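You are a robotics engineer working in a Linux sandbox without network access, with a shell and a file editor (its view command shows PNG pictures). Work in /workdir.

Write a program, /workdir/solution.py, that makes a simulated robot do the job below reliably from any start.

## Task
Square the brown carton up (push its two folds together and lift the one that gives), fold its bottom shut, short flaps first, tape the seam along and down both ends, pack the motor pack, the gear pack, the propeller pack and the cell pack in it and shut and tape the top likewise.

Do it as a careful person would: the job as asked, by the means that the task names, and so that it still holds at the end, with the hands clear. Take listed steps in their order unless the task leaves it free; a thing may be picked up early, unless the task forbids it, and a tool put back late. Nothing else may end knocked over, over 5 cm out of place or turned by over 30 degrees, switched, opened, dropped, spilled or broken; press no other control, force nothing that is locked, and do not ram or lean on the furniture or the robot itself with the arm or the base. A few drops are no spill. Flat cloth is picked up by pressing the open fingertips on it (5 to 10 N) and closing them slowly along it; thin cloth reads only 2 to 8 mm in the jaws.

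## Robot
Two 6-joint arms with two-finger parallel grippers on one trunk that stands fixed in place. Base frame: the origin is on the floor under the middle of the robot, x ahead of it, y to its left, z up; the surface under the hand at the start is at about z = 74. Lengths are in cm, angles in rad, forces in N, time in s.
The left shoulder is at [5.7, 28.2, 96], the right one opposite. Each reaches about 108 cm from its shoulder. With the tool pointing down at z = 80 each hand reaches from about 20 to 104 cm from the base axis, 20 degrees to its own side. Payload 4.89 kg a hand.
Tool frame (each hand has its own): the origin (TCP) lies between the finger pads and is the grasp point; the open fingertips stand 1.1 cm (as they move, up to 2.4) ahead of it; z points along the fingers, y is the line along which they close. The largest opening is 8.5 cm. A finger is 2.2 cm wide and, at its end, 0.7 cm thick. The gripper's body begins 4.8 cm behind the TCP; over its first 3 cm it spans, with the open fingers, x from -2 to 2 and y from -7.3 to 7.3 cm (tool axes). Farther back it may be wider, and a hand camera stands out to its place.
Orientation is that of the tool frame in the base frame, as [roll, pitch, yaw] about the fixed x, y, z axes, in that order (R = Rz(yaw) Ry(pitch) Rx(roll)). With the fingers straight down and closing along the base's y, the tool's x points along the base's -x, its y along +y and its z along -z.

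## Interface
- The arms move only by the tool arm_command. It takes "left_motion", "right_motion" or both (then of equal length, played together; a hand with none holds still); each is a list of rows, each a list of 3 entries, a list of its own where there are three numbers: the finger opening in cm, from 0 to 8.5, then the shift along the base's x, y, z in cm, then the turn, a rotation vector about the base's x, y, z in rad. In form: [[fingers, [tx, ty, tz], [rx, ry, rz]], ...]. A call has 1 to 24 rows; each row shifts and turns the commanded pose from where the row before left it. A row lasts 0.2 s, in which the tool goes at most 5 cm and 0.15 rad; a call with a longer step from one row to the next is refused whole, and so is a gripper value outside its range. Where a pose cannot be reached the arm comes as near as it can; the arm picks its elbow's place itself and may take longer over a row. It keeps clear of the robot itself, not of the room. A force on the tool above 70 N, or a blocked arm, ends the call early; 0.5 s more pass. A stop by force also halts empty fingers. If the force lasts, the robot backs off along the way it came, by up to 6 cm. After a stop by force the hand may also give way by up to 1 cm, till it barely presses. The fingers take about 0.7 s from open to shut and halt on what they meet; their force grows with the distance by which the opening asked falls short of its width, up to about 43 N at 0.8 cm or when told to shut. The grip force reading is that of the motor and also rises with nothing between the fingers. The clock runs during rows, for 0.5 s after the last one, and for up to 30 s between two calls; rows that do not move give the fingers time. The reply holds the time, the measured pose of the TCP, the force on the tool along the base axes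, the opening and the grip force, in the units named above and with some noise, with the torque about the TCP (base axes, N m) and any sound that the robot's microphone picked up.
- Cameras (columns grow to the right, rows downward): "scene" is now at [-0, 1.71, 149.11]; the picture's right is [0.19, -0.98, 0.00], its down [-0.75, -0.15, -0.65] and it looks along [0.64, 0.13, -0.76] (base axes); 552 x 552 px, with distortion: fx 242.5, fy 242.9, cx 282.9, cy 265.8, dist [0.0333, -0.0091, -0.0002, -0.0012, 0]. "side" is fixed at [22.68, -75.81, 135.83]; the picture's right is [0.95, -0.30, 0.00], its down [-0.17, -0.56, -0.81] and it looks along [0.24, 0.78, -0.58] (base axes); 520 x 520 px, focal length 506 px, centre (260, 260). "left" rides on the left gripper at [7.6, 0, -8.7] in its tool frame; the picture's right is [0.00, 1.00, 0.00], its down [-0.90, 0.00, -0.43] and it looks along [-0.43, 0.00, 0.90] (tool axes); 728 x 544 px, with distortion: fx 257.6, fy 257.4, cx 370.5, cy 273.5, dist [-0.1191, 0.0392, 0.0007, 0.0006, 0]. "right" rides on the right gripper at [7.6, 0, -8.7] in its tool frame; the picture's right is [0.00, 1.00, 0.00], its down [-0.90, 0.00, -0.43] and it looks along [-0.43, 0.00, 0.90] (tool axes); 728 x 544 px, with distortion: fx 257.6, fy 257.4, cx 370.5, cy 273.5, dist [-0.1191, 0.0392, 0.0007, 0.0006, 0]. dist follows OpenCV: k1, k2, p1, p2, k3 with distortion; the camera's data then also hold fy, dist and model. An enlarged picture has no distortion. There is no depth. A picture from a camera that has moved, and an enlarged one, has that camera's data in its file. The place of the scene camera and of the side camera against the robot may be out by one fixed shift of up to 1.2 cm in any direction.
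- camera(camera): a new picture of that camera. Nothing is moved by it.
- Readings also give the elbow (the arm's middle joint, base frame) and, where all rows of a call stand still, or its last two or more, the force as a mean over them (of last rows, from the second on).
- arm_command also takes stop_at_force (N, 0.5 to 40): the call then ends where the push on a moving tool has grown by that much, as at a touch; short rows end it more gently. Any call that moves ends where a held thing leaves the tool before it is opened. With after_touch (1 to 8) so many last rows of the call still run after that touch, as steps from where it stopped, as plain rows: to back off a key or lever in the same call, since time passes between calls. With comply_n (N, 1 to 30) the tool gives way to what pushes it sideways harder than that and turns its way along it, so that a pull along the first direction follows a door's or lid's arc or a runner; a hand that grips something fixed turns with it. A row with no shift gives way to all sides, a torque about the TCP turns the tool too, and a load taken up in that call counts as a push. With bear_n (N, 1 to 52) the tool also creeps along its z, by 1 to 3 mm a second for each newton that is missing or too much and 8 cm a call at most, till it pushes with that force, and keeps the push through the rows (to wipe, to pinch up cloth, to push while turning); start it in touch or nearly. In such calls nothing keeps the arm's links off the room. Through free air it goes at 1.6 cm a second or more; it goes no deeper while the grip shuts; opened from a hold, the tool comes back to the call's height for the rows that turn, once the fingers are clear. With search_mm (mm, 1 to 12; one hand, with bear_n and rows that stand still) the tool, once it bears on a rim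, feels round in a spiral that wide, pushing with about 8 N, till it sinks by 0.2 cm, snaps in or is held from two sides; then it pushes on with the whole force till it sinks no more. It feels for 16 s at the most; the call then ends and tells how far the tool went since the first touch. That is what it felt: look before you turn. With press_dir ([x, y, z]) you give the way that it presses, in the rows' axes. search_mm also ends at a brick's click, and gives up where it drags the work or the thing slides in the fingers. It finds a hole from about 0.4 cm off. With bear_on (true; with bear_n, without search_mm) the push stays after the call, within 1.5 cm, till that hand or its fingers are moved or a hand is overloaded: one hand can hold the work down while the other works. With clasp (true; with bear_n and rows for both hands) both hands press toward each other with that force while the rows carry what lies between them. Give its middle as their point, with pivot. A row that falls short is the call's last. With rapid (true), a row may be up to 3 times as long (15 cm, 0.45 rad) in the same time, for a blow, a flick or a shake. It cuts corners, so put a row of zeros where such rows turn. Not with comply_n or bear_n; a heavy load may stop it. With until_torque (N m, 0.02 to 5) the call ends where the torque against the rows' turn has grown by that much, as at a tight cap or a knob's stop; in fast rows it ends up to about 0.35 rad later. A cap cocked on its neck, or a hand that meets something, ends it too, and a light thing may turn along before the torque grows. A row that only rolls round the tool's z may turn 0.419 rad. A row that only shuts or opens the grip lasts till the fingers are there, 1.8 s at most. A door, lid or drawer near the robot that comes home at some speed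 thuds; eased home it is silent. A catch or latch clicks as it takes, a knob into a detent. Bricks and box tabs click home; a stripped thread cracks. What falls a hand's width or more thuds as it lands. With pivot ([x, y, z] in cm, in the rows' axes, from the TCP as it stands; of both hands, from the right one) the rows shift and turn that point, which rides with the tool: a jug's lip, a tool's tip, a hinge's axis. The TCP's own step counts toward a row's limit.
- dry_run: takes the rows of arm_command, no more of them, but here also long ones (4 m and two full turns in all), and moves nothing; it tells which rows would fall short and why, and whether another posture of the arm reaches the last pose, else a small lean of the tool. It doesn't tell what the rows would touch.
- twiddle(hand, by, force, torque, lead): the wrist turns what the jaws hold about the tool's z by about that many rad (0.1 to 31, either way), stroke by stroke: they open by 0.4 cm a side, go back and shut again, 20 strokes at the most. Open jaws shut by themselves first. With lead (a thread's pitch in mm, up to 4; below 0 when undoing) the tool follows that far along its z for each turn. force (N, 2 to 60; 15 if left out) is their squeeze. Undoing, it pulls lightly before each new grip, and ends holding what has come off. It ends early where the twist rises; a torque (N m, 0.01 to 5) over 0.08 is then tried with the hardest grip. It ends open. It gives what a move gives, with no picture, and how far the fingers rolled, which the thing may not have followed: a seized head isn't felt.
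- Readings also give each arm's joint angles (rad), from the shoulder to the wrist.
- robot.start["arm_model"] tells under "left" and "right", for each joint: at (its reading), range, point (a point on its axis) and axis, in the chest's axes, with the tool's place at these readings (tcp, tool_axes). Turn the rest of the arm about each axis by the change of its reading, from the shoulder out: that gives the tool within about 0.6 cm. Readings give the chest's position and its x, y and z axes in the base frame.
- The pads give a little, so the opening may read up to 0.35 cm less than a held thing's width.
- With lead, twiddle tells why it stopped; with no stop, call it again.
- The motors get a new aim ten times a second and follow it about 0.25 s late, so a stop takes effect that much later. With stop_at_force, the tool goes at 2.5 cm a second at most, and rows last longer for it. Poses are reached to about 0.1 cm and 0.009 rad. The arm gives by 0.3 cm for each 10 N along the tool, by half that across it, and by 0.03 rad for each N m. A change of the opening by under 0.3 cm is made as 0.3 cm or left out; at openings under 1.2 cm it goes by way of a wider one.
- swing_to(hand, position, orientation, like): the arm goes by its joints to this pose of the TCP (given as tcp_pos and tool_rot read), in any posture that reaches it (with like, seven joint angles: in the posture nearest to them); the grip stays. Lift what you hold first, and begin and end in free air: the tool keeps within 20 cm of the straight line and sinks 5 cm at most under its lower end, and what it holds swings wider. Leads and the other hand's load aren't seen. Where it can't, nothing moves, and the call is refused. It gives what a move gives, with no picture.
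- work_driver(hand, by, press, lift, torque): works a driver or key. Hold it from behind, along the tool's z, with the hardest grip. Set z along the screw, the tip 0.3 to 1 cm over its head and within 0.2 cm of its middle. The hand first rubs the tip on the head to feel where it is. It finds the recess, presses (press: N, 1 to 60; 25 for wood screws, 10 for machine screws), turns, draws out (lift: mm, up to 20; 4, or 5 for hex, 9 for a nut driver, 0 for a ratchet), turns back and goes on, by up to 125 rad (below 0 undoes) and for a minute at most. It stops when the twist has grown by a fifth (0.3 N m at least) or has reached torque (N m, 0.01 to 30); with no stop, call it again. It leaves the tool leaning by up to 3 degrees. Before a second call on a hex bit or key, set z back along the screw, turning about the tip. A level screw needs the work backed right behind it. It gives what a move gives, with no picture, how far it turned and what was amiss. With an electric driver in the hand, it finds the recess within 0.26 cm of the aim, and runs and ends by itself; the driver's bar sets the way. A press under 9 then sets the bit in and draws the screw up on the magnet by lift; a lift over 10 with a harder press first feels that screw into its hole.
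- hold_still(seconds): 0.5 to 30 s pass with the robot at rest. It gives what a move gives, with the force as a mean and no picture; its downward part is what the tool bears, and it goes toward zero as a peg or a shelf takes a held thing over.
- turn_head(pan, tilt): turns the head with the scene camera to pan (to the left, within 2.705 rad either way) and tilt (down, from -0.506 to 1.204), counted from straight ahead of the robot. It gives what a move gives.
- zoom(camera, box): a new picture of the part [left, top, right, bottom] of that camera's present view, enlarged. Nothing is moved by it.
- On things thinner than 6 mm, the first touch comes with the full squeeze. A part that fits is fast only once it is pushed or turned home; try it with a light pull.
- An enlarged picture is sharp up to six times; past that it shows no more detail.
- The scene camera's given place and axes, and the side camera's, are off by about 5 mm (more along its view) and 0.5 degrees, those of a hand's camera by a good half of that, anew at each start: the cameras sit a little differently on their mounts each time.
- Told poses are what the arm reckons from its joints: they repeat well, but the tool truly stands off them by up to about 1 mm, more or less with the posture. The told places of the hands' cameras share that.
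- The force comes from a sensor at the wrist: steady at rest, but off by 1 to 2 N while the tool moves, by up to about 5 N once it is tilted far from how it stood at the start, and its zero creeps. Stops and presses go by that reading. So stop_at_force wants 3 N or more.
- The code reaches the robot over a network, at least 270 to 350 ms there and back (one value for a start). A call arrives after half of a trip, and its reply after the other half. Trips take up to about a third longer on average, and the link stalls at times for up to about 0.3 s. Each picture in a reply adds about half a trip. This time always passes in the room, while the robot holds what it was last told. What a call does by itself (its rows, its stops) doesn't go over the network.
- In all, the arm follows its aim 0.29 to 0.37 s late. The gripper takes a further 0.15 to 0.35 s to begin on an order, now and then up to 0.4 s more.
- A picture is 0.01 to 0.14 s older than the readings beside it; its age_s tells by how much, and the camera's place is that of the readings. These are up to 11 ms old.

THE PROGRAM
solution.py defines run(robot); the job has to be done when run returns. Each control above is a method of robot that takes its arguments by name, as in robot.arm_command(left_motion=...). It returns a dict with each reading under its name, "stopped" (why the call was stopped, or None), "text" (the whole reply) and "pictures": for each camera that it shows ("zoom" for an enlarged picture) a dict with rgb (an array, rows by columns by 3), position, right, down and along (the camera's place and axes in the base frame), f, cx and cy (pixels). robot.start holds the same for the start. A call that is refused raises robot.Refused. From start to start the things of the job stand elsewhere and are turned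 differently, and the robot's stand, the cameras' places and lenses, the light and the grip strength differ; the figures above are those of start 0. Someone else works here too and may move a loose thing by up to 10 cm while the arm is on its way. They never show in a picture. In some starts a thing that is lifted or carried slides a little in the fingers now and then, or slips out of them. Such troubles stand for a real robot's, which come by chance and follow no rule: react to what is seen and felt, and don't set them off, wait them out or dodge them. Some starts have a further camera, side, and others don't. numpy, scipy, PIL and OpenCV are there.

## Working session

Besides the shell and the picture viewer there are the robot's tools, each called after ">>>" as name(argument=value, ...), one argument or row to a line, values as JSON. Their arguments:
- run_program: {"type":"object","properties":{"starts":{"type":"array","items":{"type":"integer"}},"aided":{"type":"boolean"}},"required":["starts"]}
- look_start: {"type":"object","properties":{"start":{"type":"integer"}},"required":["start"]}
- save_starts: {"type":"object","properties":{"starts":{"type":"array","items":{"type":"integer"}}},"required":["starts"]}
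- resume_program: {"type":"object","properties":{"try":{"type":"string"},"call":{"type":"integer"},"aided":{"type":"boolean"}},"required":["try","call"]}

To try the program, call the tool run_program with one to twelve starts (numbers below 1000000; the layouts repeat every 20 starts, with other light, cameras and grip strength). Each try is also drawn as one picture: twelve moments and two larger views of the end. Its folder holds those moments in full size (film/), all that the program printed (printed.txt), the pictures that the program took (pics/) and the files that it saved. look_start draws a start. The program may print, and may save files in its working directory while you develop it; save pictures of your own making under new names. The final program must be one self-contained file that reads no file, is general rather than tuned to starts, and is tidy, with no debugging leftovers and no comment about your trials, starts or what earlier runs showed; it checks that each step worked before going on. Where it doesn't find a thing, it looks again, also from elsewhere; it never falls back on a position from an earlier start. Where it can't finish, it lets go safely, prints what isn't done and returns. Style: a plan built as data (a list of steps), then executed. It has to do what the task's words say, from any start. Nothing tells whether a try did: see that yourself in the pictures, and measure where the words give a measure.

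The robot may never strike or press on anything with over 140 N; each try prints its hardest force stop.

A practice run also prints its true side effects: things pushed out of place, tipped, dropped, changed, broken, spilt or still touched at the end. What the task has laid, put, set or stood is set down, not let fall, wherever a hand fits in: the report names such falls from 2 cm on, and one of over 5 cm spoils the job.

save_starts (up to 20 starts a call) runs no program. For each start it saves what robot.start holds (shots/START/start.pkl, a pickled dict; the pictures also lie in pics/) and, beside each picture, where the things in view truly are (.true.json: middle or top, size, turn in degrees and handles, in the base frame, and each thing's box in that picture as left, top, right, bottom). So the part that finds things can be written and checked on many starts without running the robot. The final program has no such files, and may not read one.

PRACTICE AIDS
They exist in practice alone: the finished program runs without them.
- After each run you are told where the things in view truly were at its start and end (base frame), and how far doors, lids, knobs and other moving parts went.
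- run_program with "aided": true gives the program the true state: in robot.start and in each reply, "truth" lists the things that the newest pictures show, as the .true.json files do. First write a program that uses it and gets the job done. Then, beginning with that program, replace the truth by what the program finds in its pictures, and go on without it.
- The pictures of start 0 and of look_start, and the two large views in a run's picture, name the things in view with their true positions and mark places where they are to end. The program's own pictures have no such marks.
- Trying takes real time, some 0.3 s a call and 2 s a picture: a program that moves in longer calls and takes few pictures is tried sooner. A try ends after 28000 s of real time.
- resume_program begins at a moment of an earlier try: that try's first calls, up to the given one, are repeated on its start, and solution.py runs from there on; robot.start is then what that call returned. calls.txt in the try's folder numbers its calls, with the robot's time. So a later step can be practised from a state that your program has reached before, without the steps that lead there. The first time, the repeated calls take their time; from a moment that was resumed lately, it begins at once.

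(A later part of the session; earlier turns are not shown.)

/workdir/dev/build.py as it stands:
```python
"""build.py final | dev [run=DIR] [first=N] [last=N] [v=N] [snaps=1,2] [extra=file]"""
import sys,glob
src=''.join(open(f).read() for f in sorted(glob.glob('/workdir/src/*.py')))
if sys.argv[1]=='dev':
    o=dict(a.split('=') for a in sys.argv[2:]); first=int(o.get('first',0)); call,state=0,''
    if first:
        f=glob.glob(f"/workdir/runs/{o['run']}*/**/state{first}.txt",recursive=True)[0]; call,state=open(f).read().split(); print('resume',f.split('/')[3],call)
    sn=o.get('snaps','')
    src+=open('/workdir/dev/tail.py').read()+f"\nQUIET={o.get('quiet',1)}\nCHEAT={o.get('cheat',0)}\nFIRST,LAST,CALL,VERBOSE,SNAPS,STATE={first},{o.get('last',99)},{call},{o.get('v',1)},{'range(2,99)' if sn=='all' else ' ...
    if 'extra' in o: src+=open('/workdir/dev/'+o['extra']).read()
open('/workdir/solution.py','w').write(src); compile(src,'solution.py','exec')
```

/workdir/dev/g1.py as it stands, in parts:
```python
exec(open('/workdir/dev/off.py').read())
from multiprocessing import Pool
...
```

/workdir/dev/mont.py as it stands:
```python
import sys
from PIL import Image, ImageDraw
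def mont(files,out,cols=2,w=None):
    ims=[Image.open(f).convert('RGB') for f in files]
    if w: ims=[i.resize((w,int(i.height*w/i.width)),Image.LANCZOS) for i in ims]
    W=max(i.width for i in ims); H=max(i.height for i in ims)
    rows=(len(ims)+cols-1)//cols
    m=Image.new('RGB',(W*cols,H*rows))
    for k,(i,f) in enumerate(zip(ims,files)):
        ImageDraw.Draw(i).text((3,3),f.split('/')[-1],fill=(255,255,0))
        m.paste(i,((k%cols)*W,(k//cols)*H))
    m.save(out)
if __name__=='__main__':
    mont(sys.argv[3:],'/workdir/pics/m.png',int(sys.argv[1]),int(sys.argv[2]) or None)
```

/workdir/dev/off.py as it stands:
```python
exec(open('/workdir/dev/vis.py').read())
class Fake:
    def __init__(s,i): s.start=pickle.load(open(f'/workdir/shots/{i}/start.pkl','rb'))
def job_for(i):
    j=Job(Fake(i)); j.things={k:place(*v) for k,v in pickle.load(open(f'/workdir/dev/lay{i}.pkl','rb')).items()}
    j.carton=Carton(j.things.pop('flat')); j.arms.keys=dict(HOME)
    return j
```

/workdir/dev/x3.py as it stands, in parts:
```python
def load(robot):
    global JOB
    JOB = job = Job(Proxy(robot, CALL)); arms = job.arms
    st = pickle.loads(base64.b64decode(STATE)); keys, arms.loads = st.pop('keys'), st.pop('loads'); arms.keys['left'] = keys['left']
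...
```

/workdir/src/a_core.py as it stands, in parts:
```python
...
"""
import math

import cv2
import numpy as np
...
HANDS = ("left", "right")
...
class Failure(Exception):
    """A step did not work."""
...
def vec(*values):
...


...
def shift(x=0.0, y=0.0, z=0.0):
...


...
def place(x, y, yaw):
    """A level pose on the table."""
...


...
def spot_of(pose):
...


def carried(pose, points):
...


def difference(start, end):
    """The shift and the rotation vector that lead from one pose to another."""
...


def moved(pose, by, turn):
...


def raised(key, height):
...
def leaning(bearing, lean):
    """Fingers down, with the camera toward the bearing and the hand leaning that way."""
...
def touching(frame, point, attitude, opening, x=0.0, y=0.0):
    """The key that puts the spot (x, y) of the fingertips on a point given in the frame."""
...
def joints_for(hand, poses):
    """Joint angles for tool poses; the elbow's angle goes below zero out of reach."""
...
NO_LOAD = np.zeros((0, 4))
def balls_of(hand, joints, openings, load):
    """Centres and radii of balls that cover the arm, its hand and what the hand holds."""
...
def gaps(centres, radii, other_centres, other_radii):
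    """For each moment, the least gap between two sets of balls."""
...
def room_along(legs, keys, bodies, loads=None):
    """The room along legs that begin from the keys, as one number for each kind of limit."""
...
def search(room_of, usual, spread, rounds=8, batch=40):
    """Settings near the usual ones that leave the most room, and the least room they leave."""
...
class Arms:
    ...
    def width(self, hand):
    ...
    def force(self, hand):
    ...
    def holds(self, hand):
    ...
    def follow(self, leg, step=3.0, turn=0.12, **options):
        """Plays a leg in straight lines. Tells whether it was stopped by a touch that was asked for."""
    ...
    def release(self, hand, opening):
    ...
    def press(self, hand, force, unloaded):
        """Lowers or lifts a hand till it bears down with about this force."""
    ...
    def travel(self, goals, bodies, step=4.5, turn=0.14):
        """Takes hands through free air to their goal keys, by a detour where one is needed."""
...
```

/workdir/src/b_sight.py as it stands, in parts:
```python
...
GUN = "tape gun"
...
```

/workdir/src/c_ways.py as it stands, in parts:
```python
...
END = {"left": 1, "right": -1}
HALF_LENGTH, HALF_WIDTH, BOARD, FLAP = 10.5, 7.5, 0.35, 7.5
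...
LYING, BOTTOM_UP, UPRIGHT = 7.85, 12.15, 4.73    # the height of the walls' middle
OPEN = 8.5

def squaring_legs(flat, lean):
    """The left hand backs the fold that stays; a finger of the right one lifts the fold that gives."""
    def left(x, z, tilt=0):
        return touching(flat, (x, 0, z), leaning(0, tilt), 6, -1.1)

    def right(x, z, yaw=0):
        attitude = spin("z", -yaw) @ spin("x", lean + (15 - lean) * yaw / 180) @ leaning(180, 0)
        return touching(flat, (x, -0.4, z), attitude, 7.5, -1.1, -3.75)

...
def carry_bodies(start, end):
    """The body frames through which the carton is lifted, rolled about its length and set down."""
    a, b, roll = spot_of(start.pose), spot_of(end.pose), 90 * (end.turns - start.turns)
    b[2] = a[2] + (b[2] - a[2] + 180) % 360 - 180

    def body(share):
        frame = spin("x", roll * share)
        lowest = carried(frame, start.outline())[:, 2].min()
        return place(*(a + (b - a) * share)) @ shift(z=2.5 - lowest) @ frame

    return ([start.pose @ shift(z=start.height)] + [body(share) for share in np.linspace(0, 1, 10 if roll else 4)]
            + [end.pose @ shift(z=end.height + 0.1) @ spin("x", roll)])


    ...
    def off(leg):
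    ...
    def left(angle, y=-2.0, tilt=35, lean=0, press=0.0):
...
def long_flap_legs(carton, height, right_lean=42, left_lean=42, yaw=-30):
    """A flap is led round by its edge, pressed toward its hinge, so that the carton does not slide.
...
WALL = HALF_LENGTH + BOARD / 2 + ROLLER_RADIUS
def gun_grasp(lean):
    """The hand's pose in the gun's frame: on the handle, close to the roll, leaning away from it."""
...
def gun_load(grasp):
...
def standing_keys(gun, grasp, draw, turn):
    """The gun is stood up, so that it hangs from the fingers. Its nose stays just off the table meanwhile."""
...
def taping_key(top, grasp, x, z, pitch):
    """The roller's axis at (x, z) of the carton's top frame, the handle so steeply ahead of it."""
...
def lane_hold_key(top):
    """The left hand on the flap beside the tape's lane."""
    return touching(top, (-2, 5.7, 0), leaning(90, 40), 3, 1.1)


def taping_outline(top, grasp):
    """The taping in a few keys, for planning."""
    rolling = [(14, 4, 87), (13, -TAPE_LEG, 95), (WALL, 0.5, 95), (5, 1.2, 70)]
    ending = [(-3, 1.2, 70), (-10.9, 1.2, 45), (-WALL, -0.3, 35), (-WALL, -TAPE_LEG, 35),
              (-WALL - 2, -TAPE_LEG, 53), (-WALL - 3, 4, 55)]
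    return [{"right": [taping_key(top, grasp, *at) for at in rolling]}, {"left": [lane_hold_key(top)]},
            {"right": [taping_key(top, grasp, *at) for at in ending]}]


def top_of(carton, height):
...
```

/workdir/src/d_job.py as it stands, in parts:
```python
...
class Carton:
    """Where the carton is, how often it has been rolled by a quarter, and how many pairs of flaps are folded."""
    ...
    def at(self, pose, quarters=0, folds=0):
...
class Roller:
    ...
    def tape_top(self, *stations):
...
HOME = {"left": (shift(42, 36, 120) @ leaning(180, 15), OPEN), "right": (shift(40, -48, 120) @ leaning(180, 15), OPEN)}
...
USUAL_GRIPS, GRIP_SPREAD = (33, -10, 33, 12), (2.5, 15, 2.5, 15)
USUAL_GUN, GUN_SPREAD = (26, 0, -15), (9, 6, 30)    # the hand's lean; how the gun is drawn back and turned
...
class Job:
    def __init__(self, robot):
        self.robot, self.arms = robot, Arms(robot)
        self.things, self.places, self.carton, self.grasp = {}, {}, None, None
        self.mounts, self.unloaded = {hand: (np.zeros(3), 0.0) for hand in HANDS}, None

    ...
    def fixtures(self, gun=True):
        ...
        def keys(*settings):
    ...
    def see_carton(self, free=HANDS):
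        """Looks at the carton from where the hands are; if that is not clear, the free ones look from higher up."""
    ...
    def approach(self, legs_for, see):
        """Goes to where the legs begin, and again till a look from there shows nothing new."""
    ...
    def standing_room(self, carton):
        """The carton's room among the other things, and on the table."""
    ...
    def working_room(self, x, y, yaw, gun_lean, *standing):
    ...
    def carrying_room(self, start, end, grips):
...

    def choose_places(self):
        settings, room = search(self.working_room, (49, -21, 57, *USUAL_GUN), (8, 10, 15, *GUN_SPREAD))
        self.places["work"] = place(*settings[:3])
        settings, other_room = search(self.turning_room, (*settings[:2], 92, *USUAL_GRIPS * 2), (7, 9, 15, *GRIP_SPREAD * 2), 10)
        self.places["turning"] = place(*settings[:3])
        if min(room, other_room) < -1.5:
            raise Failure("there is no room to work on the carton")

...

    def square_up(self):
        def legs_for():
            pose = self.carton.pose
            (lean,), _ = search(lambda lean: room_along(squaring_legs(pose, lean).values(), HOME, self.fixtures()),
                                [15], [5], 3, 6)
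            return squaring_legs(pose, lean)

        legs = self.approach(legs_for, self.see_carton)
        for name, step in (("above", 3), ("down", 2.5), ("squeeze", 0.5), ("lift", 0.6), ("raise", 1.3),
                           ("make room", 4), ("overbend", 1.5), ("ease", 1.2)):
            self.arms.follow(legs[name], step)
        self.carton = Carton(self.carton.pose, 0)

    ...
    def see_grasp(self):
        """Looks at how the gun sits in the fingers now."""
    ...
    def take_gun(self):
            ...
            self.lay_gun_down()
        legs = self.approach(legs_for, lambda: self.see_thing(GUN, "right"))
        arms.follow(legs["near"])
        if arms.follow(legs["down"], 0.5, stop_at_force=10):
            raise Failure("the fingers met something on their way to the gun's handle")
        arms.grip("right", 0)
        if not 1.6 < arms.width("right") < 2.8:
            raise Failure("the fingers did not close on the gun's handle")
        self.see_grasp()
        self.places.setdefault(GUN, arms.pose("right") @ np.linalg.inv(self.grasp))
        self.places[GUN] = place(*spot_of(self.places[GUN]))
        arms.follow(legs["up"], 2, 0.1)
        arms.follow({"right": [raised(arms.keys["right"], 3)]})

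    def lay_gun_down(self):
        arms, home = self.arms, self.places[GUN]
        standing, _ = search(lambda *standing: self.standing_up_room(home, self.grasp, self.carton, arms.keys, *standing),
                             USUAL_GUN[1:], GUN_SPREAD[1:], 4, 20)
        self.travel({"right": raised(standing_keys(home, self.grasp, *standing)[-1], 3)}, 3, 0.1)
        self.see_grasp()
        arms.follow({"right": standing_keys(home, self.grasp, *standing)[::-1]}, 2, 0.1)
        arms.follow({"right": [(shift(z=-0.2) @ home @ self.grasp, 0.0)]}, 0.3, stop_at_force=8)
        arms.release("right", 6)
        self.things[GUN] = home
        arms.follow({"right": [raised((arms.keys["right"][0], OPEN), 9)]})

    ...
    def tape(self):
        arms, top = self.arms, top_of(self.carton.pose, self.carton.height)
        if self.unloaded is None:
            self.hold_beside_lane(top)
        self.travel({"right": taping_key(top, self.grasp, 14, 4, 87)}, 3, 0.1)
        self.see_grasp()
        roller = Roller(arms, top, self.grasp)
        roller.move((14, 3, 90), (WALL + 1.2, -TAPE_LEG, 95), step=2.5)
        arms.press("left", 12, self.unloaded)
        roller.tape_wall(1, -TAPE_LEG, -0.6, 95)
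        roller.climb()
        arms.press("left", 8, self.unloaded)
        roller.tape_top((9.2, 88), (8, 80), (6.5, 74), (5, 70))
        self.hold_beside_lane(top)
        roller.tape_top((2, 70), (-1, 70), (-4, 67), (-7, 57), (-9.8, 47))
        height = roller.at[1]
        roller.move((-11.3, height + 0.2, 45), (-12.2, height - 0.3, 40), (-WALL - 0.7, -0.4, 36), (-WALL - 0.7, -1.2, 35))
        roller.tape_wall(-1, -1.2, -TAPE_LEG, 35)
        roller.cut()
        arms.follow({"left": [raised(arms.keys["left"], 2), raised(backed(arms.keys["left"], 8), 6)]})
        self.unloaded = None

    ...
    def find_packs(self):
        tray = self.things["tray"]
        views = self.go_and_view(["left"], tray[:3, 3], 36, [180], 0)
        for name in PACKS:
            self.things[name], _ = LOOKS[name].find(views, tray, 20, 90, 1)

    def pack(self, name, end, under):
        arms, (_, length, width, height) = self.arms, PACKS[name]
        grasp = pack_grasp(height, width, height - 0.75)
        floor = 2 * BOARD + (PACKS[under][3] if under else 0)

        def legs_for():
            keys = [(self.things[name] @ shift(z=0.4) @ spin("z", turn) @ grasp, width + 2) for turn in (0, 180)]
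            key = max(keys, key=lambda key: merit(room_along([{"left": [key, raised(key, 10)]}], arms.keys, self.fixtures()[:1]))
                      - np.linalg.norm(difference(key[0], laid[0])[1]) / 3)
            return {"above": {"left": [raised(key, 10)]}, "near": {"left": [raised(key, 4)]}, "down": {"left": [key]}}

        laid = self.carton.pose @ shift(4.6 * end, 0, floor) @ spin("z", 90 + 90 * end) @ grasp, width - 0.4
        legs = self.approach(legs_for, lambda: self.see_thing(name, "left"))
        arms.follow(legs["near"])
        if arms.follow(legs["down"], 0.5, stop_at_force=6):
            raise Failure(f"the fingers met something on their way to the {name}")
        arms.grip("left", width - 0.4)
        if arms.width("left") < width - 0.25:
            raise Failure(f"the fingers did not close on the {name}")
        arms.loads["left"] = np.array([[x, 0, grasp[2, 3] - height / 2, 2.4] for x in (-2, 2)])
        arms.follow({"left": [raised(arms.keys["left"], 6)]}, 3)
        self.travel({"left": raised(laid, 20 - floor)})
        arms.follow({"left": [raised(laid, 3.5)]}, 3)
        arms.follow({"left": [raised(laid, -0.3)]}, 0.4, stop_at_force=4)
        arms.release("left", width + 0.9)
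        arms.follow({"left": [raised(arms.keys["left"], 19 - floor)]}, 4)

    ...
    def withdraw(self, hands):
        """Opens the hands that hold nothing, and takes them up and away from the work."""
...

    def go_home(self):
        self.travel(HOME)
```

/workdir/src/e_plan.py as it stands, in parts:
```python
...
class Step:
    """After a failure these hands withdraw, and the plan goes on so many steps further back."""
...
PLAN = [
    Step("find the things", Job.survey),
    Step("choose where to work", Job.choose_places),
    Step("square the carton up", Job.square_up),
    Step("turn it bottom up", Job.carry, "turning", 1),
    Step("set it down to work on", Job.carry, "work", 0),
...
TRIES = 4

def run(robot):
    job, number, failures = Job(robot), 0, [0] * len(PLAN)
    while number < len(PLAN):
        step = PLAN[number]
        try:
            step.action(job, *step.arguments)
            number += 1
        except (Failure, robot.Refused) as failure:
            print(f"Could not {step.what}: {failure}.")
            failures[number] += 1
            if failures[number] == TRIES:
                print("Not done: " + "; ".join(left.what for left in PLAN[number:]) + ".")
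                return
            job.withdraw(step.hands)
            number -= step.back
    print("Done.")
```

View /workdir/pics/m.png

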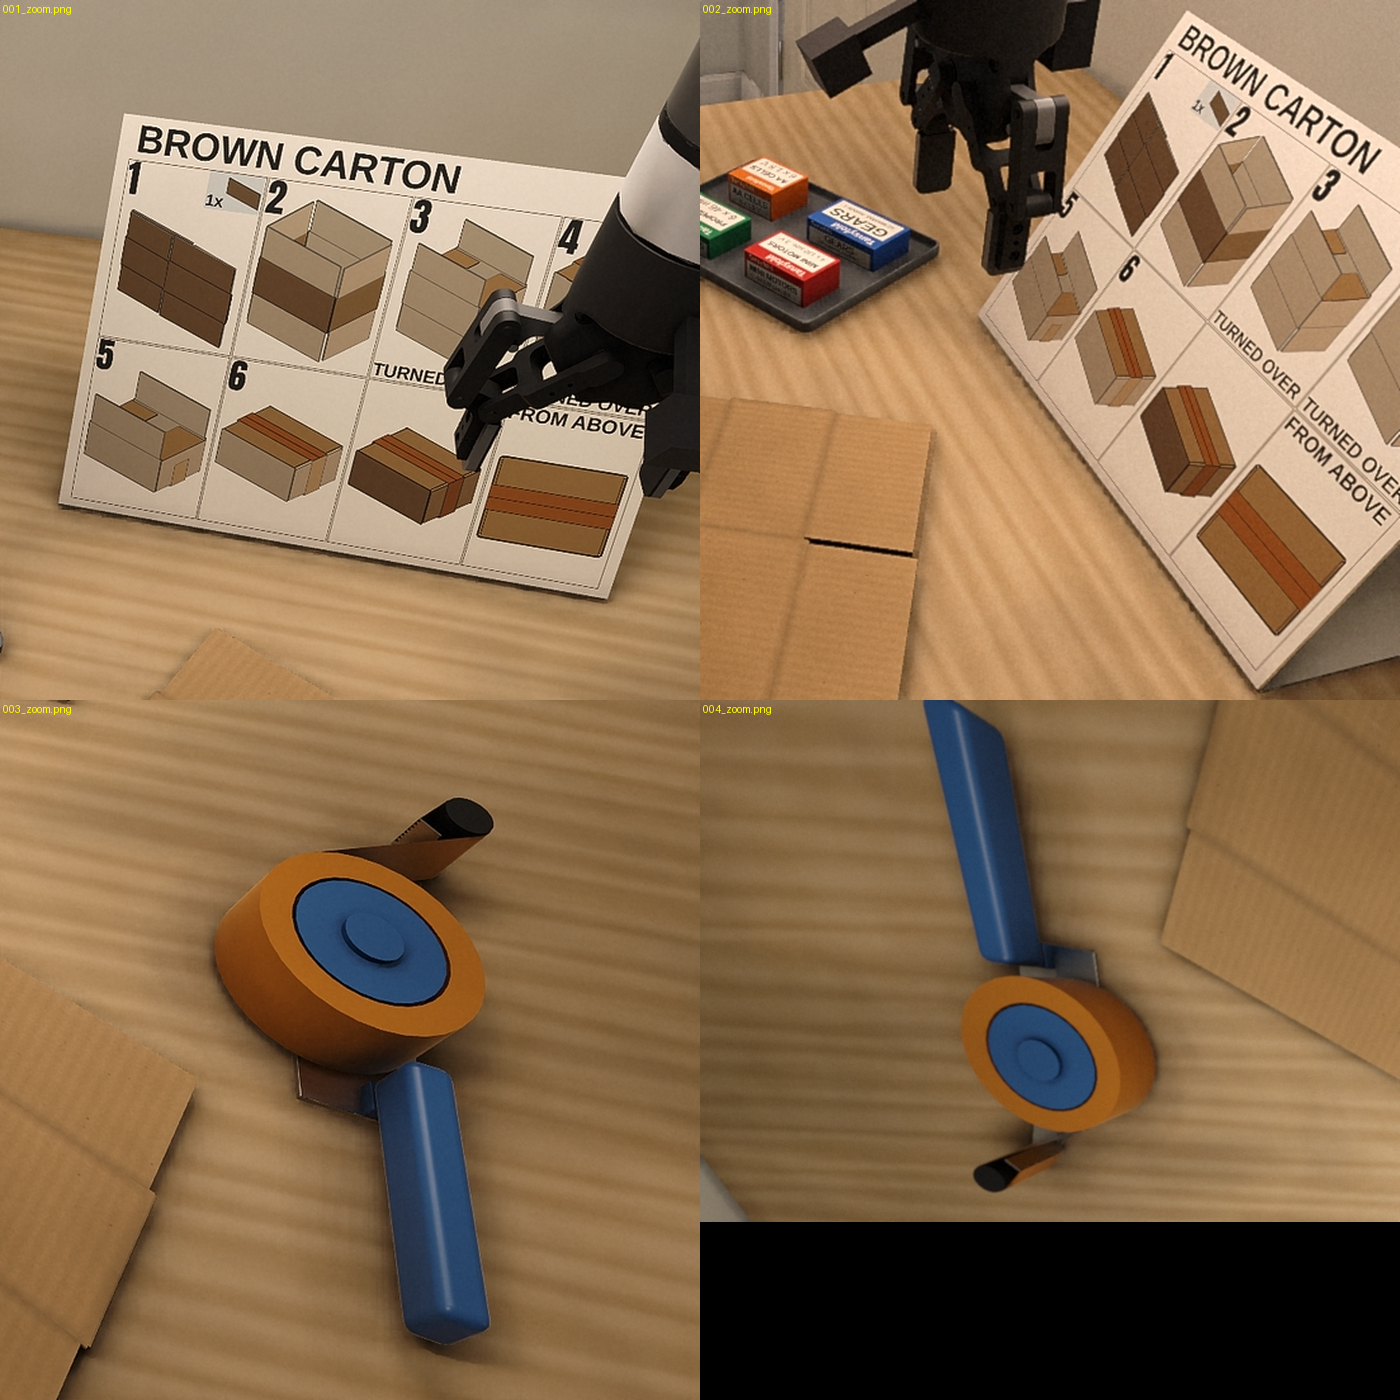

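```bash
cd /workdir && cat > dev/g2.py <<'EOF'
exec(open('/workdir/dev/vis.py').read())
pose=place(51,-22.5,57); top=top_of(pose,UPRIGHT); G=gun_grasp(25)
L0=long_flap_legs(pose,UPRIGHT)['second']['left'][-1]
def gap(lk,st):
    rk=taping_key(top,G,*st)
    a=balls_of('left',joints_for('left',lk[0][None]),vec(lk[1]),NO_LOAD); b=balls_of('right',joints_for('right',rk[0][None]),vec(2.2),gun_load(G))
    return gaps(*a,*b)[0]
def path(keys):
    out=[]
    for a,b in zip(keys,keys[1:]):
        by,t=difference(a[0],b[0]); out+=[(moved(a[0],by*s,t*s),w) for s in np.linspace(0,1,6) for w in {a[1],b[1]}]
    return out
for hold in (lane_hold_key(top),touching(top,(-2,6.4,0),leaning(90,40),3,1.1),touching(top,(-4,6.4,0),leaning(90,40),3,1.1)):
  for st in ((5,1.2,70),(5,1.2,88),(6,1.2,88),(6.5,1.2,80),(6.5,1.2,90),(7,1.2,88)):
    print(st, round(gap(L0,st),1), round(min(gap(k,st) for k in path([L0,raised(L0,2.5),raised(hold,2.5),hold])),1))
  print([round(gap(hold,st),1) for st in ((2,1.2,70),(-1,1.2,70),(-4,1.2,67),(-7,1.2,57),(-9.8,1.2,47))])
EOF
python3 dev/g2.py
```

```text
(5, 1.2, 70) 0.5 -0.4
(5, 1.2, 88) 1.8 1.8
(6, 1.2, 88) 2.7 2.7
(6.5, 1.2, 80) 2.5 2.4
(6.5, 1.2, 90) 3.3 3.3
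(7, 1.2, 88) 3.6 3.6
[np.float64(3.0), np.float64(2.4), np.float64(2.4), np.float64(3.0), np.float64(4.6)]
(5, 1.2, 70) 0.5 -0.4
(5, 1.2, 88) 1.8 1.8
(6, 1.2, 88) 2.7 2.7
(6.5, 1.2, 80) 2.5 2.4
(6.5, 1.2, 90) 3.3 3.3
(7, 1.2, 88) 3.6 3.6
[np.float64(3.6), np.float64(3.1), np.float64(3.1), np.float64(3.6), np.float64(5.2)]
(5, 1.2, 70) 0.5 -0.4
(5, 1.2, 88) 1.8 1.8
(6, 1.2, 88) 2.7 2.7
(6.5, 1.2, 80) 2.5 2.4
(6.5, 1.2, 90) 3.3 3.3
(7, 1.2, 88) 3.6 3.6
[np.float64(4.6), np.float64(3.3), np.float64(3.2), np.float64(3.1), np.float64(4.0)]
```

```bash
cd /workdir && python3 - <<'EOF'
import re
def sub(f,a,b):
    s=open(f).read(); assert s.count(a)==1,(f,a,s.count(a)); open(f,'w').write(s.replace(a,b))
sub('src/c_ways.py','(WALL, 0.5, 95), (5, 1.2, 70)]','(WALL, 0.5, 95), (6, 1.2, 86)]')
sub('src/c_ways.py','touching(top, (-2, 5.7, 0), leaning(90, 40), 3, 1.1)','touching(top, (-2, 6.2, 0), leaning(90, 40), 3, 1.1)')
sub('src/d_job.py','roller.tape_top((9.2, 88), (8, 80), (6.5, 74), (5, 70))','roller.tape_top((9.2, 89), (7.6, 87), (6, 86))')
sub('src/d_job.py','roller.tape_top((2, 70), (-1, 70), (-4, 67), (-7, 57), (-9.8, 47))','roller.tape_top((4, 79), (2, 73), (-1, 70), (-4, 67), (-7, 57), (-9.8, 47))')
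sub('dev/off.py',"    j.carton=Carton","    j.things[GUN]=j.things.pop('gun'); j.carton=Carton")
EOF
cat > dev/ed.py <<'EOF'
def sub(f,a,b):
    f='/workdir/'+(f if '/' in f else 'src/'+{'a':'a_core','b':'b_sight','c':'c_ways','d':'d_job','e':'e_plan'}[f]+'.py')
    s=open(f).read(); assert s.count(a)==1,(f,a,s.count(a)); open(f,'w').write(s.replace(a,b))
def between(f,a,z,b):
    f='/workdir/'+(f if '/' in f else 'src/'+{'a':'a_core','b':'b_sight','c':'c_ways','d':'d_job','e':'e_plan'}[f]+'.py')
    s=open(f).read(); assert s.count(a)==1,(f,a,s.count(a)); i=s.index(a); j=len(s) if z is None else s.index(z,i+1); open(f,'w').write(s[:i]+b+s[j:])
EOF
cat > dev/g3.py <<'EOF'
exec(open('/workdir/dev/off.py').read())
from multiprocessing import Pool
def one(i):
    j=job_for(i); t=time.time()
    s,r=search(j.working_room,(49,-21,57,*USUAL_GUN),(8,10,15,*GUN_SPREAD)); o=f'{i:2d} flat{spot_of(j.carton.pose).round(0)} gun{spot_of(j.things[GUN]).round(0)} work{s.round(0)} {r:.1f}@{j.working_room(*s).argmin()}'
    s2,r2=search(j.turning_room,(*s[:2],92,*USUAL_GRIPS*2),(7,9,15,*GRIP_SPREAD*2),10); o+=f' turn{s2[:3].round(0)} {r2:.1f}'
    f=lambda lean: room_along(squaring_legs(j.carton.pose,lean).values(),HOME,j.fixtures())
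    l,r3=search(f,[15],[5],3,6); o+=f' sq {r3:.1f}@{f(*l).argmin()}'
    a=Carton(j.carton.pose,0); b=a.at(place(*s2[:3]),1); f=lambda *g:j.carrying_room(a,b,g)
    g,r4=search(f,USUAL_GRIPS,GRIP_SPREAD,5,24); o+=f' flip {r4:.1f}@{f(*g).argmin()} {time.time()-t:.0f}s'
    return re.sub(r'\.(?=[ \]])','',re.sub(' +',' ',o))
import re
for o in Pool(2).imap(one,[int(a) for a in sys.argv[1:]] or range(20)): print(o)
EOF
OMP_NUM_THREADS=1 python3 dev/g3.py
```

```text
 0 flat[ 38 -19 61] gun[ 35 -50 -9] work[ 42 -17 68 9 -0 -12] 1.2@2 turn[ 50 -22 95] 1.0 sq -1.8@4 flip -9.4@4 10s
 1 flat[ 48 -6 105] gun[ 43 -53 16] work[ 50 -19 57 22 -0 -17] 2.2@5 turn[ 56 -14 105] 3.4 sq -0.5@2 flip 1.5@0 9s
 2 flat[ 83 -18 168] gun[108 -42 17] work[ 52 -15 61 44 12 45] -18.7@2 turn[ 66 -15 96] -3.0 sq -13.9@4 flip -18.3@4 8s
 3 flat[ 51 -21 98] gun[ 47 -57 16] work[ 52 -21 54 26 1 -17] 2.2@5 turn[ 59 -17 100] 2.8 sq 1.7@6 flip 4.2@6 10s
 4 flat[ 52 -15 65] gun[ 57 -47 -0] work[ 51 -18 57 29 1 -17] 2.2@5 turn[ 52 -14 100] 2.3 sq 2.6@3 flip -0.5@6 9s
 5 flat[ 47 -27 93] gun[ 44 -61 -25] work[ 51 -23 54 25 0 -17] 2.2@5 turn[ 54 -23 95] 2.8 sq 2.6@3 flip 4.6@6 11s
 6 flat[ 59 -37 79] gun[ 55 -68 -16] work[ 55 -29 56 29 1 -4] 2.0@1 turn[ 59 -32 85] 2.8 sq 2.6@3 flip 4.1@2 10s
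 7 flat[ 40 -28 90] gun[ 36 -61 0] work[ 40 -24 64 23 0 -14] 1.5@2 turn[ 42 -24 93] 0.4 sq 2.6@3 flip 1.6@6 8s
 8 flat[ 49 -21 89] gun[ 54 -59 -19] work[ 51 -22 54 27 -0 -13] 2.2@5 turn[ 53 -23 93] 2.8 sq 2.6@3 flip 3.0@4 9s
 9 flat[ 52 -24 97] gun[ 49 -69 25] work[ 50 -23 54 26 0 -18] 2.2@5 turn[ 53 -23 95] 2.9 sq 0.9@2 flip 4.0@6 9s
10 flat[ 53 -17 98] gun[ 61 -57 3] work[ 53 -22 52 30 1 -14] 2.2@5 turn[ 58 -20 97] 3.0 sq 2.0@2 flip 5.9@2 9s
11 flat[ 53 -36 90] gun[ 44 -68 11] work[ 48 -25 59 30 0 -19] 2.1@1 turn[ 50 -27 87] 2.2 sq 0.3@6 flip 0.1@9 11s
12 flat[ 53 -35 69] gun[ 44 -65 5] work[ 51 -28 50 26 0 -16] 2.2@5 turn[ 54 -26 90] 1.2 sq 2.6@3 flip 2.4@4 9s
13 flat[ 48 -32 90] gun[ 38 -54 -17] work[ 46 -23 58 15 -0 -15] 1.9@2 turn[ 54 -22 95] 3.0 sq -2.7@6 flip 2.8@6 8s
14 flat[ 47 -29 97] gun[ 44 -63 1] work[ 52 -27 50 24 0 -15] 2.2@5 turn[ 59 -27 97] 2.5 sq 2.6@3 flip 3.6@4 8s
15 flat[ 49 -28 96] gun[ 56 -60 -12] work[ 51 -24 52 26 0 -17] 2.2@5 turn[ 55 -25 94] 2.9 sq 2.6@3 flip 5.5@6 9s
16 flat[ 53 -17 114] gun[ 52 -45 -2] work[ 51 -18 56 27 0 -19] 2.2@5 turn[ 51 -12 98] 1.2 sq 1.2@6 flip 4.6@6 9s
17 flat[ 50 -28 90] gun[ 46 -61 0] work[ 50 -22 56 28 -1 -15] 2.2@5 turn[ 53 -22 89] 2.5 sq 2.6@3 flip 3.6@6 8s
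18 flat[ 46 -25 92] gun[ 45 -68 -6] work[ 43 -23 62 30 -0 -16] 2.2@5 turn[ 47 -29 87] 1.4 sq 1.6@2 flip 3.1@9 9s
19 flat[ 56 -17 108] gun[ 43 -47 -13] work[ 50 -19 58 20 -0 -19] 2.2@5 turn[ 56 -15 102] 3.1 sq 2.1@6 flip 1.6@9 7s
```

```bash
cd /workdir && ls shots/2/pics; python3 dev/mont.py 2 640 shots/2/pics/000_scene.png shots/0/pics/000_scene.png shots/13/pics/000_scene.png shots/1/pics/000_scene.png; python3 - <<'EOF'
import pickle,numpy as np
np.set_printoptions(precision=0,suppress=True,linewidth=200)
for i in range(20): print(i,{k:np.array(v).round(0).tolist() for k,v in pickle.load(open(f'/workdir/dev/lay{i}.pkl','rb')).items() if k in('tray','leaflet','edge')})
EOF
```

```text
000_left.json
000_left.png
000_left.true.json
000_right.json
000_right.png
000_right.true.json
000_scene.json
000_scene.png
000_scene.true.json
000_side.json
000_side.png
000_side.true.json
0 {'tray': [55.0, 21.0, 28.0], 'leaflet': [67.0, -17.0, -2.0], 'edge': [22.0, -1.0, -0.0]}
1 {'tray': [48.0, 31.0, 21.0], 'leaflet': [73.0, -9.0, 17.0], 'edge': [32.0, -17.0, 0.0]}
2 {'tray': [60.0, 9.0, -167.0], 'leaflet': [107.0, -4.0, 48.0], 'edge': [60.0, -27.0, 45.0]}
3 {'tray': [53.0, 18.0, -74.0], 'leaflet': [81.0, -5.0, -2.0], 'edge': [34.0, -22.0, 0.0]}
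4 {'tray': [63.0, 28.0, -132.0], 'leaflet': [74.0, -12.0, -4.0], 'edge': [32.0, -8.0, -0.0]}
5 {'tray': [52.0, 11.0, -105.0], 'leaflet': [73.0, -20.0, 8.0], 'edge': [33.0, -4.0, -0.0]}
6 {'tray': [62.0, 5.0, -172.0], 'leaflet': [90.0, -24.0, -7.0], 'edge': [39.0, -18.0, 0.0]}
7 {'tray': [50.0, 11.0, -144.0], 'leaflet': [61.0, -28.0, 0.0], 'edge': [22.0, -2.0, 0.0]}
8 {'tray': [60.0, 14.0, -110.0], 'leaflet': [75.0, -23.0, -6.0], 'edge': [34.0, 0.0, -0.0]}
9 {'tray': [55.0, 10.0, 70.0], 'leaflet': [74.0, -22.0, -1.0], 'edge': [28.0, -5.0, 0.0]}
10 {'tray': [60.0, 21.0, -41.0], 'leaflet': [86.0, -5.0, -23.0], 'edge': [36.0, -26.0, 0.0]}
11 {'tray': [65.0, 6.0, 153.0], 'leaflet': [66.0, -33.0, 2.0], 'edge': [32.0, -11.0, 1.0]}
12 {'tray': [64.0, 5.0, 2.0], 'leaflet': [76.0, -29.0, -11.0], 'edge': [32.0, -10.0, 0.0]}
13 {'tray': [45.0, 12.0, -63.0], 'leaflet': [71.0, -25.0, 7.0], 'edge': [28.0, -32.0, 1.0]}
14 {'tray': [53.0, 9.0, 46.0], 'leaflet': [81.0, -17.0, 20.0], 'edge': [33.0, -19.0, 1.0]}
15 {'tray': [54.0, 8.0, 81.0], 'leaflet': [80.0, -19.0, 6.0], 'edge': [31.0, -8.0, -0.0]}
16 {'tray': [51.0, 21.0, 69.0], 'leaflet': [79.0, 0.0, -10.0], 'edge': [33.0, -20.0, -0.0]}
17 {'tray': [64.0, 14.0, -168.0], 'leaflet': [71.0, -28.0, 0.0], 'edge': [32.0, -11.0, 0.0]}
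18 {'tray': [46.0, 9.0, 80.0], 'leaflet': [62.0, -24.0, 1.0], 'edge': [21.0, 2.0, 1.0]}
19 {'tray': [53.0, 23.0, 153.0], 'leaflet': [75.0, -2.0, -4.0], 'edge': [33.0, -10.0, 0.0]}
```

View /workdir/pics/m.png

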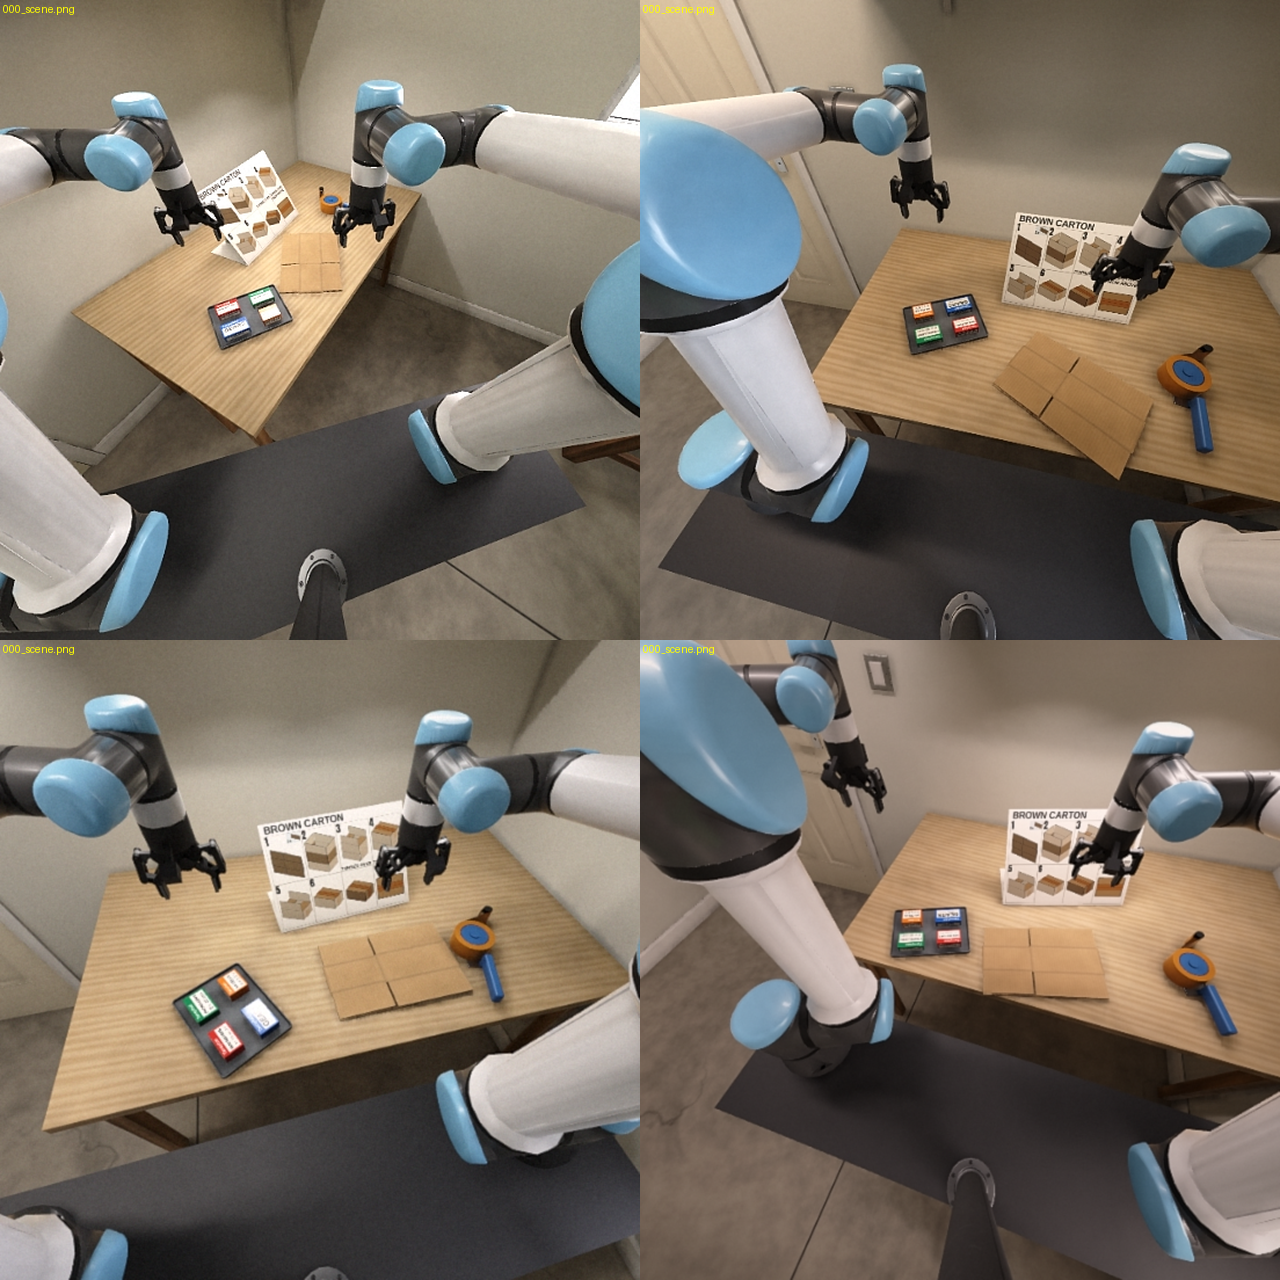

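```bash
cd /workdir && python3 - <<'EOF'
exec(open('dev/ed.py').read())
sub('c','def squaring_legs(flat, lean):','''def between(start, end, share):
    """A level pose on the way from one to another."""
    a, b = spot_of(start), spot_of(end)
    b[2] = a[2] + (b[2] - a[2] + 180) % 360 - 180
    return place(*(a + (b - a) * share))


def sliding_legs(start, end, attitudes):
    """Both hands press on the flat carton and draw it over the table. Each has a bearing and a lean."""
    def both(*stations):
        return {hand: [touching(shift(*carried(pose, vec(8 * END[hand], 0, z))), (0, 0, 0), leaning(bearing, lean), 0, 1.1)
                       for pose, z in stations] for hand, bearing, lean in zip(HANDS, attitudes[::2], attitudes[1::2])}

    return {"above": both((start, 9)), "near": both((start, 2.5)), "down": both((start, 2 * BOARD)),
            "slide": both(*((between(start, end, share), 2 * BOARD - 0.2) for share in np.linspace(0, 1, 7))),
            "leave": both((end, 9))}


def squaring_legs(flat, lean):''')
sub('c','''    a, b, roll = spot_of(start.pose), spot_of(end.pose), 90 * (end.turns - start.turns)
    b[2] = a[2] + (b[2] - a[2] + 180) % 360 - 180
''','''    roll = 90 * (end.turns - start.turns)
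''')
sub('c','return place(*(a + (b - a) * share)) @ shift(z=2.5 - lowest) @ frame','return between(start.pose, end.pose, share) @ shift(z=2.5 - lowest) @ frame')
sub('d','''    def choose_places(self):''','''    def squaring_room(self, pose, lean, *grips):
        squared = Carton(pose, 0)
        return np.concatenate([room_along(squaring_legs(pose, lean).values(), HOME, self.fixtures()),
                               self.carrying_room(squared, squared.at(self.places["turning"], 1), grips)])

    def choose_places(self):''')
sub('d','''    def square_up(self):
        def legs_for():
            pose = self.carton.pose
            (lean,), _ = search(lambda lean: room_along(squaring_legs(pose, lean).values(), HOME, self.fixtures()),
                                [15], [5], 3, 6)
            return squaring_legs(pose, lean)
''','''    def room_to_square(self, pose):
        (lean, *_), room = search(lambda *settings: self.squaring_room(pose, *settings),
                                  (15, *USUAL_GRIPS), (5, *GRIP_SPREAD), 5, 24)
        return lean, room

    def make_room(self):
        """Slides the flat carton to a better place if the hands could not square it up and lift it where it lies."""
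        def room_at(x, y, yaw, *settings):
            flat = self.carton.at(place(x, y, yaw))
            return np.append(self.squaring_room(flat.pose, *settings), self.standing_room(flat))

        def legs_for():
            attitudes, _ = search(lambda *attitudes: room_along(sliding_legs(self.carton.pose, goal, attitudes).values(),
                                                                HOME, self.fixtures()), (125, 25, 215, 25), (25, 10) * 2, 4, 20)
            return sliding_legs(self.carton.pose, goal, attitudes)

        arms = self.arms
        _, room = self.room_to_square(self.carton.pose)
        if room > 1:
            return
        settings, better = search(room_at, (*spot_of(self.places["turning"]), 15, *USUAL_GRIPS), (4, 5, 10, 5, *GRIP_SPREAD))
        if better < room + 0.5:
            return
        goal = place(*settings[:3])
        legs = self.approach(legs_for, self.see_carton)
        arms.follow(legs["near"])
        unloaded = {hand: arms.force(hand) for hand in HANDS}
        arms.follow(legs["down"], 0.6)
        for hand in HANDS:
            arms.press(hand, 6, unloaded[hand])
        deeper = {hand: arms.keys[hand][0][2, 3] - legs["slide"][hand][0][0][2, 3] for hand in HANDS}
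        arms.follow({hand: [raised(key, deeper[hand]) for key in legs["slide"][hand]] for hand in HANDS}, 1.2)
        self.carton = self.carton.at(goal)
        arms.follow(legs["leave"])

    def square_up(self):
        def legs_for():
            lean, room = self.room_to_square(self.carton.pose)
            if room < -1.5:
                raise Failure("there is no room where it lies")
            return squaring_legs(self.carton.pose, lean)
''')
sub('d','''        tray = self.things["tray"]
''','''        self.see_carton()
        tray = self.things["tray"]
''')
sub('e','''    Step("square the carton up", Job.square_up),''','''    Step("make room round the flat carton", Job.make_room),
    Step("square the carton up", Job.square_up, back=1),''')
EOF
cat > dev/g3.py <<'EOF'
exec(open('/workdir/dev/off.py').read())
from multiprocessing import Pool
import re
def one(i):
    j=job_for(i); t=time.time(); o=f'{i:2d} flat{spot_of(j.carton.pose).round(0)}'
    try: j.choose_places()
    except Failure: o+=' NOROOM'
    _,r=j.room_to_square(j.carton.pose); o+=f' sq {r:.1f}'
    if r<=1:
        f=lambda x,y,yaw,*s: np.append(j.squaring_room(place(x,y,yaw),*s),j.standing_room(j.carton.at(place(x,y,yaw))))
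        s,b=search(f,(*spot_of(j.places["turning"]),15,*USUAL_GRIPS),(4,5,10,5,*GRIP_SPREAD)); goal=place(*s[:3]); o+=f' -> {s[:3].round(0)} {b:.1f}@{f(*s).argmin()} again {j.room_to_square(goal)[1]:.1f}'
        a,r=search(lambda *a: room_along(sliding_legs(j.carton.pose,goal,a).values(),HOME,j.fixtures()),(125,25,215,25),(25,10)*2,4,20); o+=f' slide {a.round(0)} {r:.1f}'
        o+=f' path {min(j.standing_room(j.carton.at(between(j.carton.pose,goal,k)))[0] for k in np.linspace(0,1,9)):.1f}'
    return re.sub(r'\.(?=[ \]])','',re.sub(' +',' ',o))+f' {time.time()-t:.0f}s'
for o in Pool(2).imap(one,[int(a) for a in sys.argv[1:]] or range(20)): print(o)
EOF
OMP_NUM_THREADS=1 python3 dev/g3.py 0 1 2 4 9 11 13 16
```

```text
 0 flat[ 38 -19 61] sq -9.2 -> [ 46 -21 98] 1.2@6 again 1.2 slide [131 26 199 5] 1.3 path 1.8 14s
 1 flat[ 48 -6 105] sq -0.5 -> [ 54 -14 106] 2.6@3 again 2.6 slide [150 21 232 21] 6.3 path 2.6 13s
 2 flat[ 83 -18 168] NOROOM sq -18.5 -> [ 73 -19 114] -3.1@2 again -3.1 slide [125 19 232 22] 3.4 path -3.6 12s
 4 flat[ 52 -15 65] sq -0.6 -> [ 53 -15 96] 2.6@3 again 2.6 slide [125 24 223 13] 6.8 path 3.9 12s
 9 flat[ 52 -24 97] sq 0.9 -> [ 52 -29 91] 2.6@3 again 2.6 slide [131 20 239 15] 6.9 path -0.1 12s
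11 flat[ 53 -36 90] sq 0.1 -> [ 49 -30 91] 2.6@3 again 2.6 slide [126 22 219 11] 5.8 path -0.1 11s
13 flat[ 48 -32 90] sq -2.7 -> [ 54 -23 97] 2.6@3 again 2.6 slide [132 21 213 10] 3.8 path -0.1 13s
16 flat[ 53 -17 114] sq 1.2 12s
```

```bash
cd /workdir && python3 - <<'EOF'
exec(open('dev/ed.py').read())
sub('a','import math\n','import math\nfrom contextlib import suppress\n')
sub('d','''        self.see_grasp()
        arms.follow({"right": standing_keys(home, self.grasp, *standing)[::-1]}, 2, 0.1)
''','''        try:
            self.see_grasp()
            doubt = 0
        except Failure:
            doubt = 9    # the gun is levelled this much higher, and the table then rights it in the fingers
        way = standing_keys(home, self.grasp, *standing)
        arms.follow({"right": [raised(key, doubt) for key in way[::-1]] + way[:1]}, 2, 0.1)
''')
sub('d','''        arms.release("right", 6)
''','''        arms.release("right", 6)
''')
sub('d','''    def go_home(self):''','''    def set_pack_down(self):
        """Takes the pack in the left hand back to where it was picked up."""
        arms = self.arms
        self.travel({"left": raised(self.picked_at, 6)})
        arms.follow({"left": [raised(self.picked_at, -0.3)]}, 0.4, stop_at_force=4)
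        arms.release("left", min(OPEN, arms.width("left") + 2))
        arms.follow({"left": [raised(arms.keys["left"], 8)]})

    def let_go(self):
        for hand, put_down in (("right", self.lay_gun_down), ("left", self.set_pack_down)):
            if self.arms.holds(hand):
                put_down()
        self.withdraw(HANDS)

    def go_home(self):''')
sub('d','''        arms.loads["left"] = np.array(''','''        self.picked_at = arms.keys["left"]
        arms.loads["left"] = np.array(''')
sub('d','''        laid = self.carton.pose @ shift(4.6 * end, 0, floor)''','''        if arms.holds("left"):
            self.set_pack_down()
        laid = self.carton.pose @ shift(4.6 * end, 0, floor)''')
sub('d','self.things, self.places, self.carton, self.grasp = {}, {}, None, None','self.things, self.places, self.carton, self.grasp, self.picked_at = {}, {}, None, None, None')
between('e','def run(robot):',None,'''def run(robot):
    job, number, failures = Job(robot), 0, [0] * len(PLAN)
    while number < len(PLAN):
        step = PLAN[number]
        try:
            step.action(job, *step.arguments)
            number += 1
        except (Failure, robot.Refused) as failure:
            print(f"Could not {step.what}: {failure}.")
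            failures[number] += 1
            with suppress(Failure, robot.Refused):
                job.withdraw(step.hands)
            if failures[number] == TRIES:
                with suppress(Failure, robot.Refused):
                    job.let_go()
                print("Not done: " + "; ".join(left.what for left in PLAN[number:]) + ".")
                return
            number -= step.back
    print("Done.")
''')
EOF
cat > dev/sum.py <<'EOF'
"""sum.py RUNPREFIX... : one line per run + failures"""
import sys,glob,re
for a in sys.argv[1:]:
  lo,_,hi=a.partition('-')
  for n in range(int(lo),int(hi or lo)+1):
    for f in sorted(glob.glob(f'/workdir/runs/{n:03d}*/**/printed.txt',recursive=True)):
        L=open(f).read().splitlines(); step=''; out=[]
        for l in L:
            if l.startswith('#'): step=l.split()[0]+l[l.index(' @'):]
            if l.startswith('Could not'): out.append(f'   {step} {l.split(": ",1)[1][:110]}')
            if 'Error' in l or 'File "' in l: out.append('   '+l[:150])
        print(f.split('/')[3], 'DONE' if 'Done.' in L else 'NOT', [l for l in L if l.startswith('END')]); print('\n'.join(out[:9])) if out else 0
EOF
python3 dev/build.py dev v=1 snaps=all
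```

```text
(no output)
```

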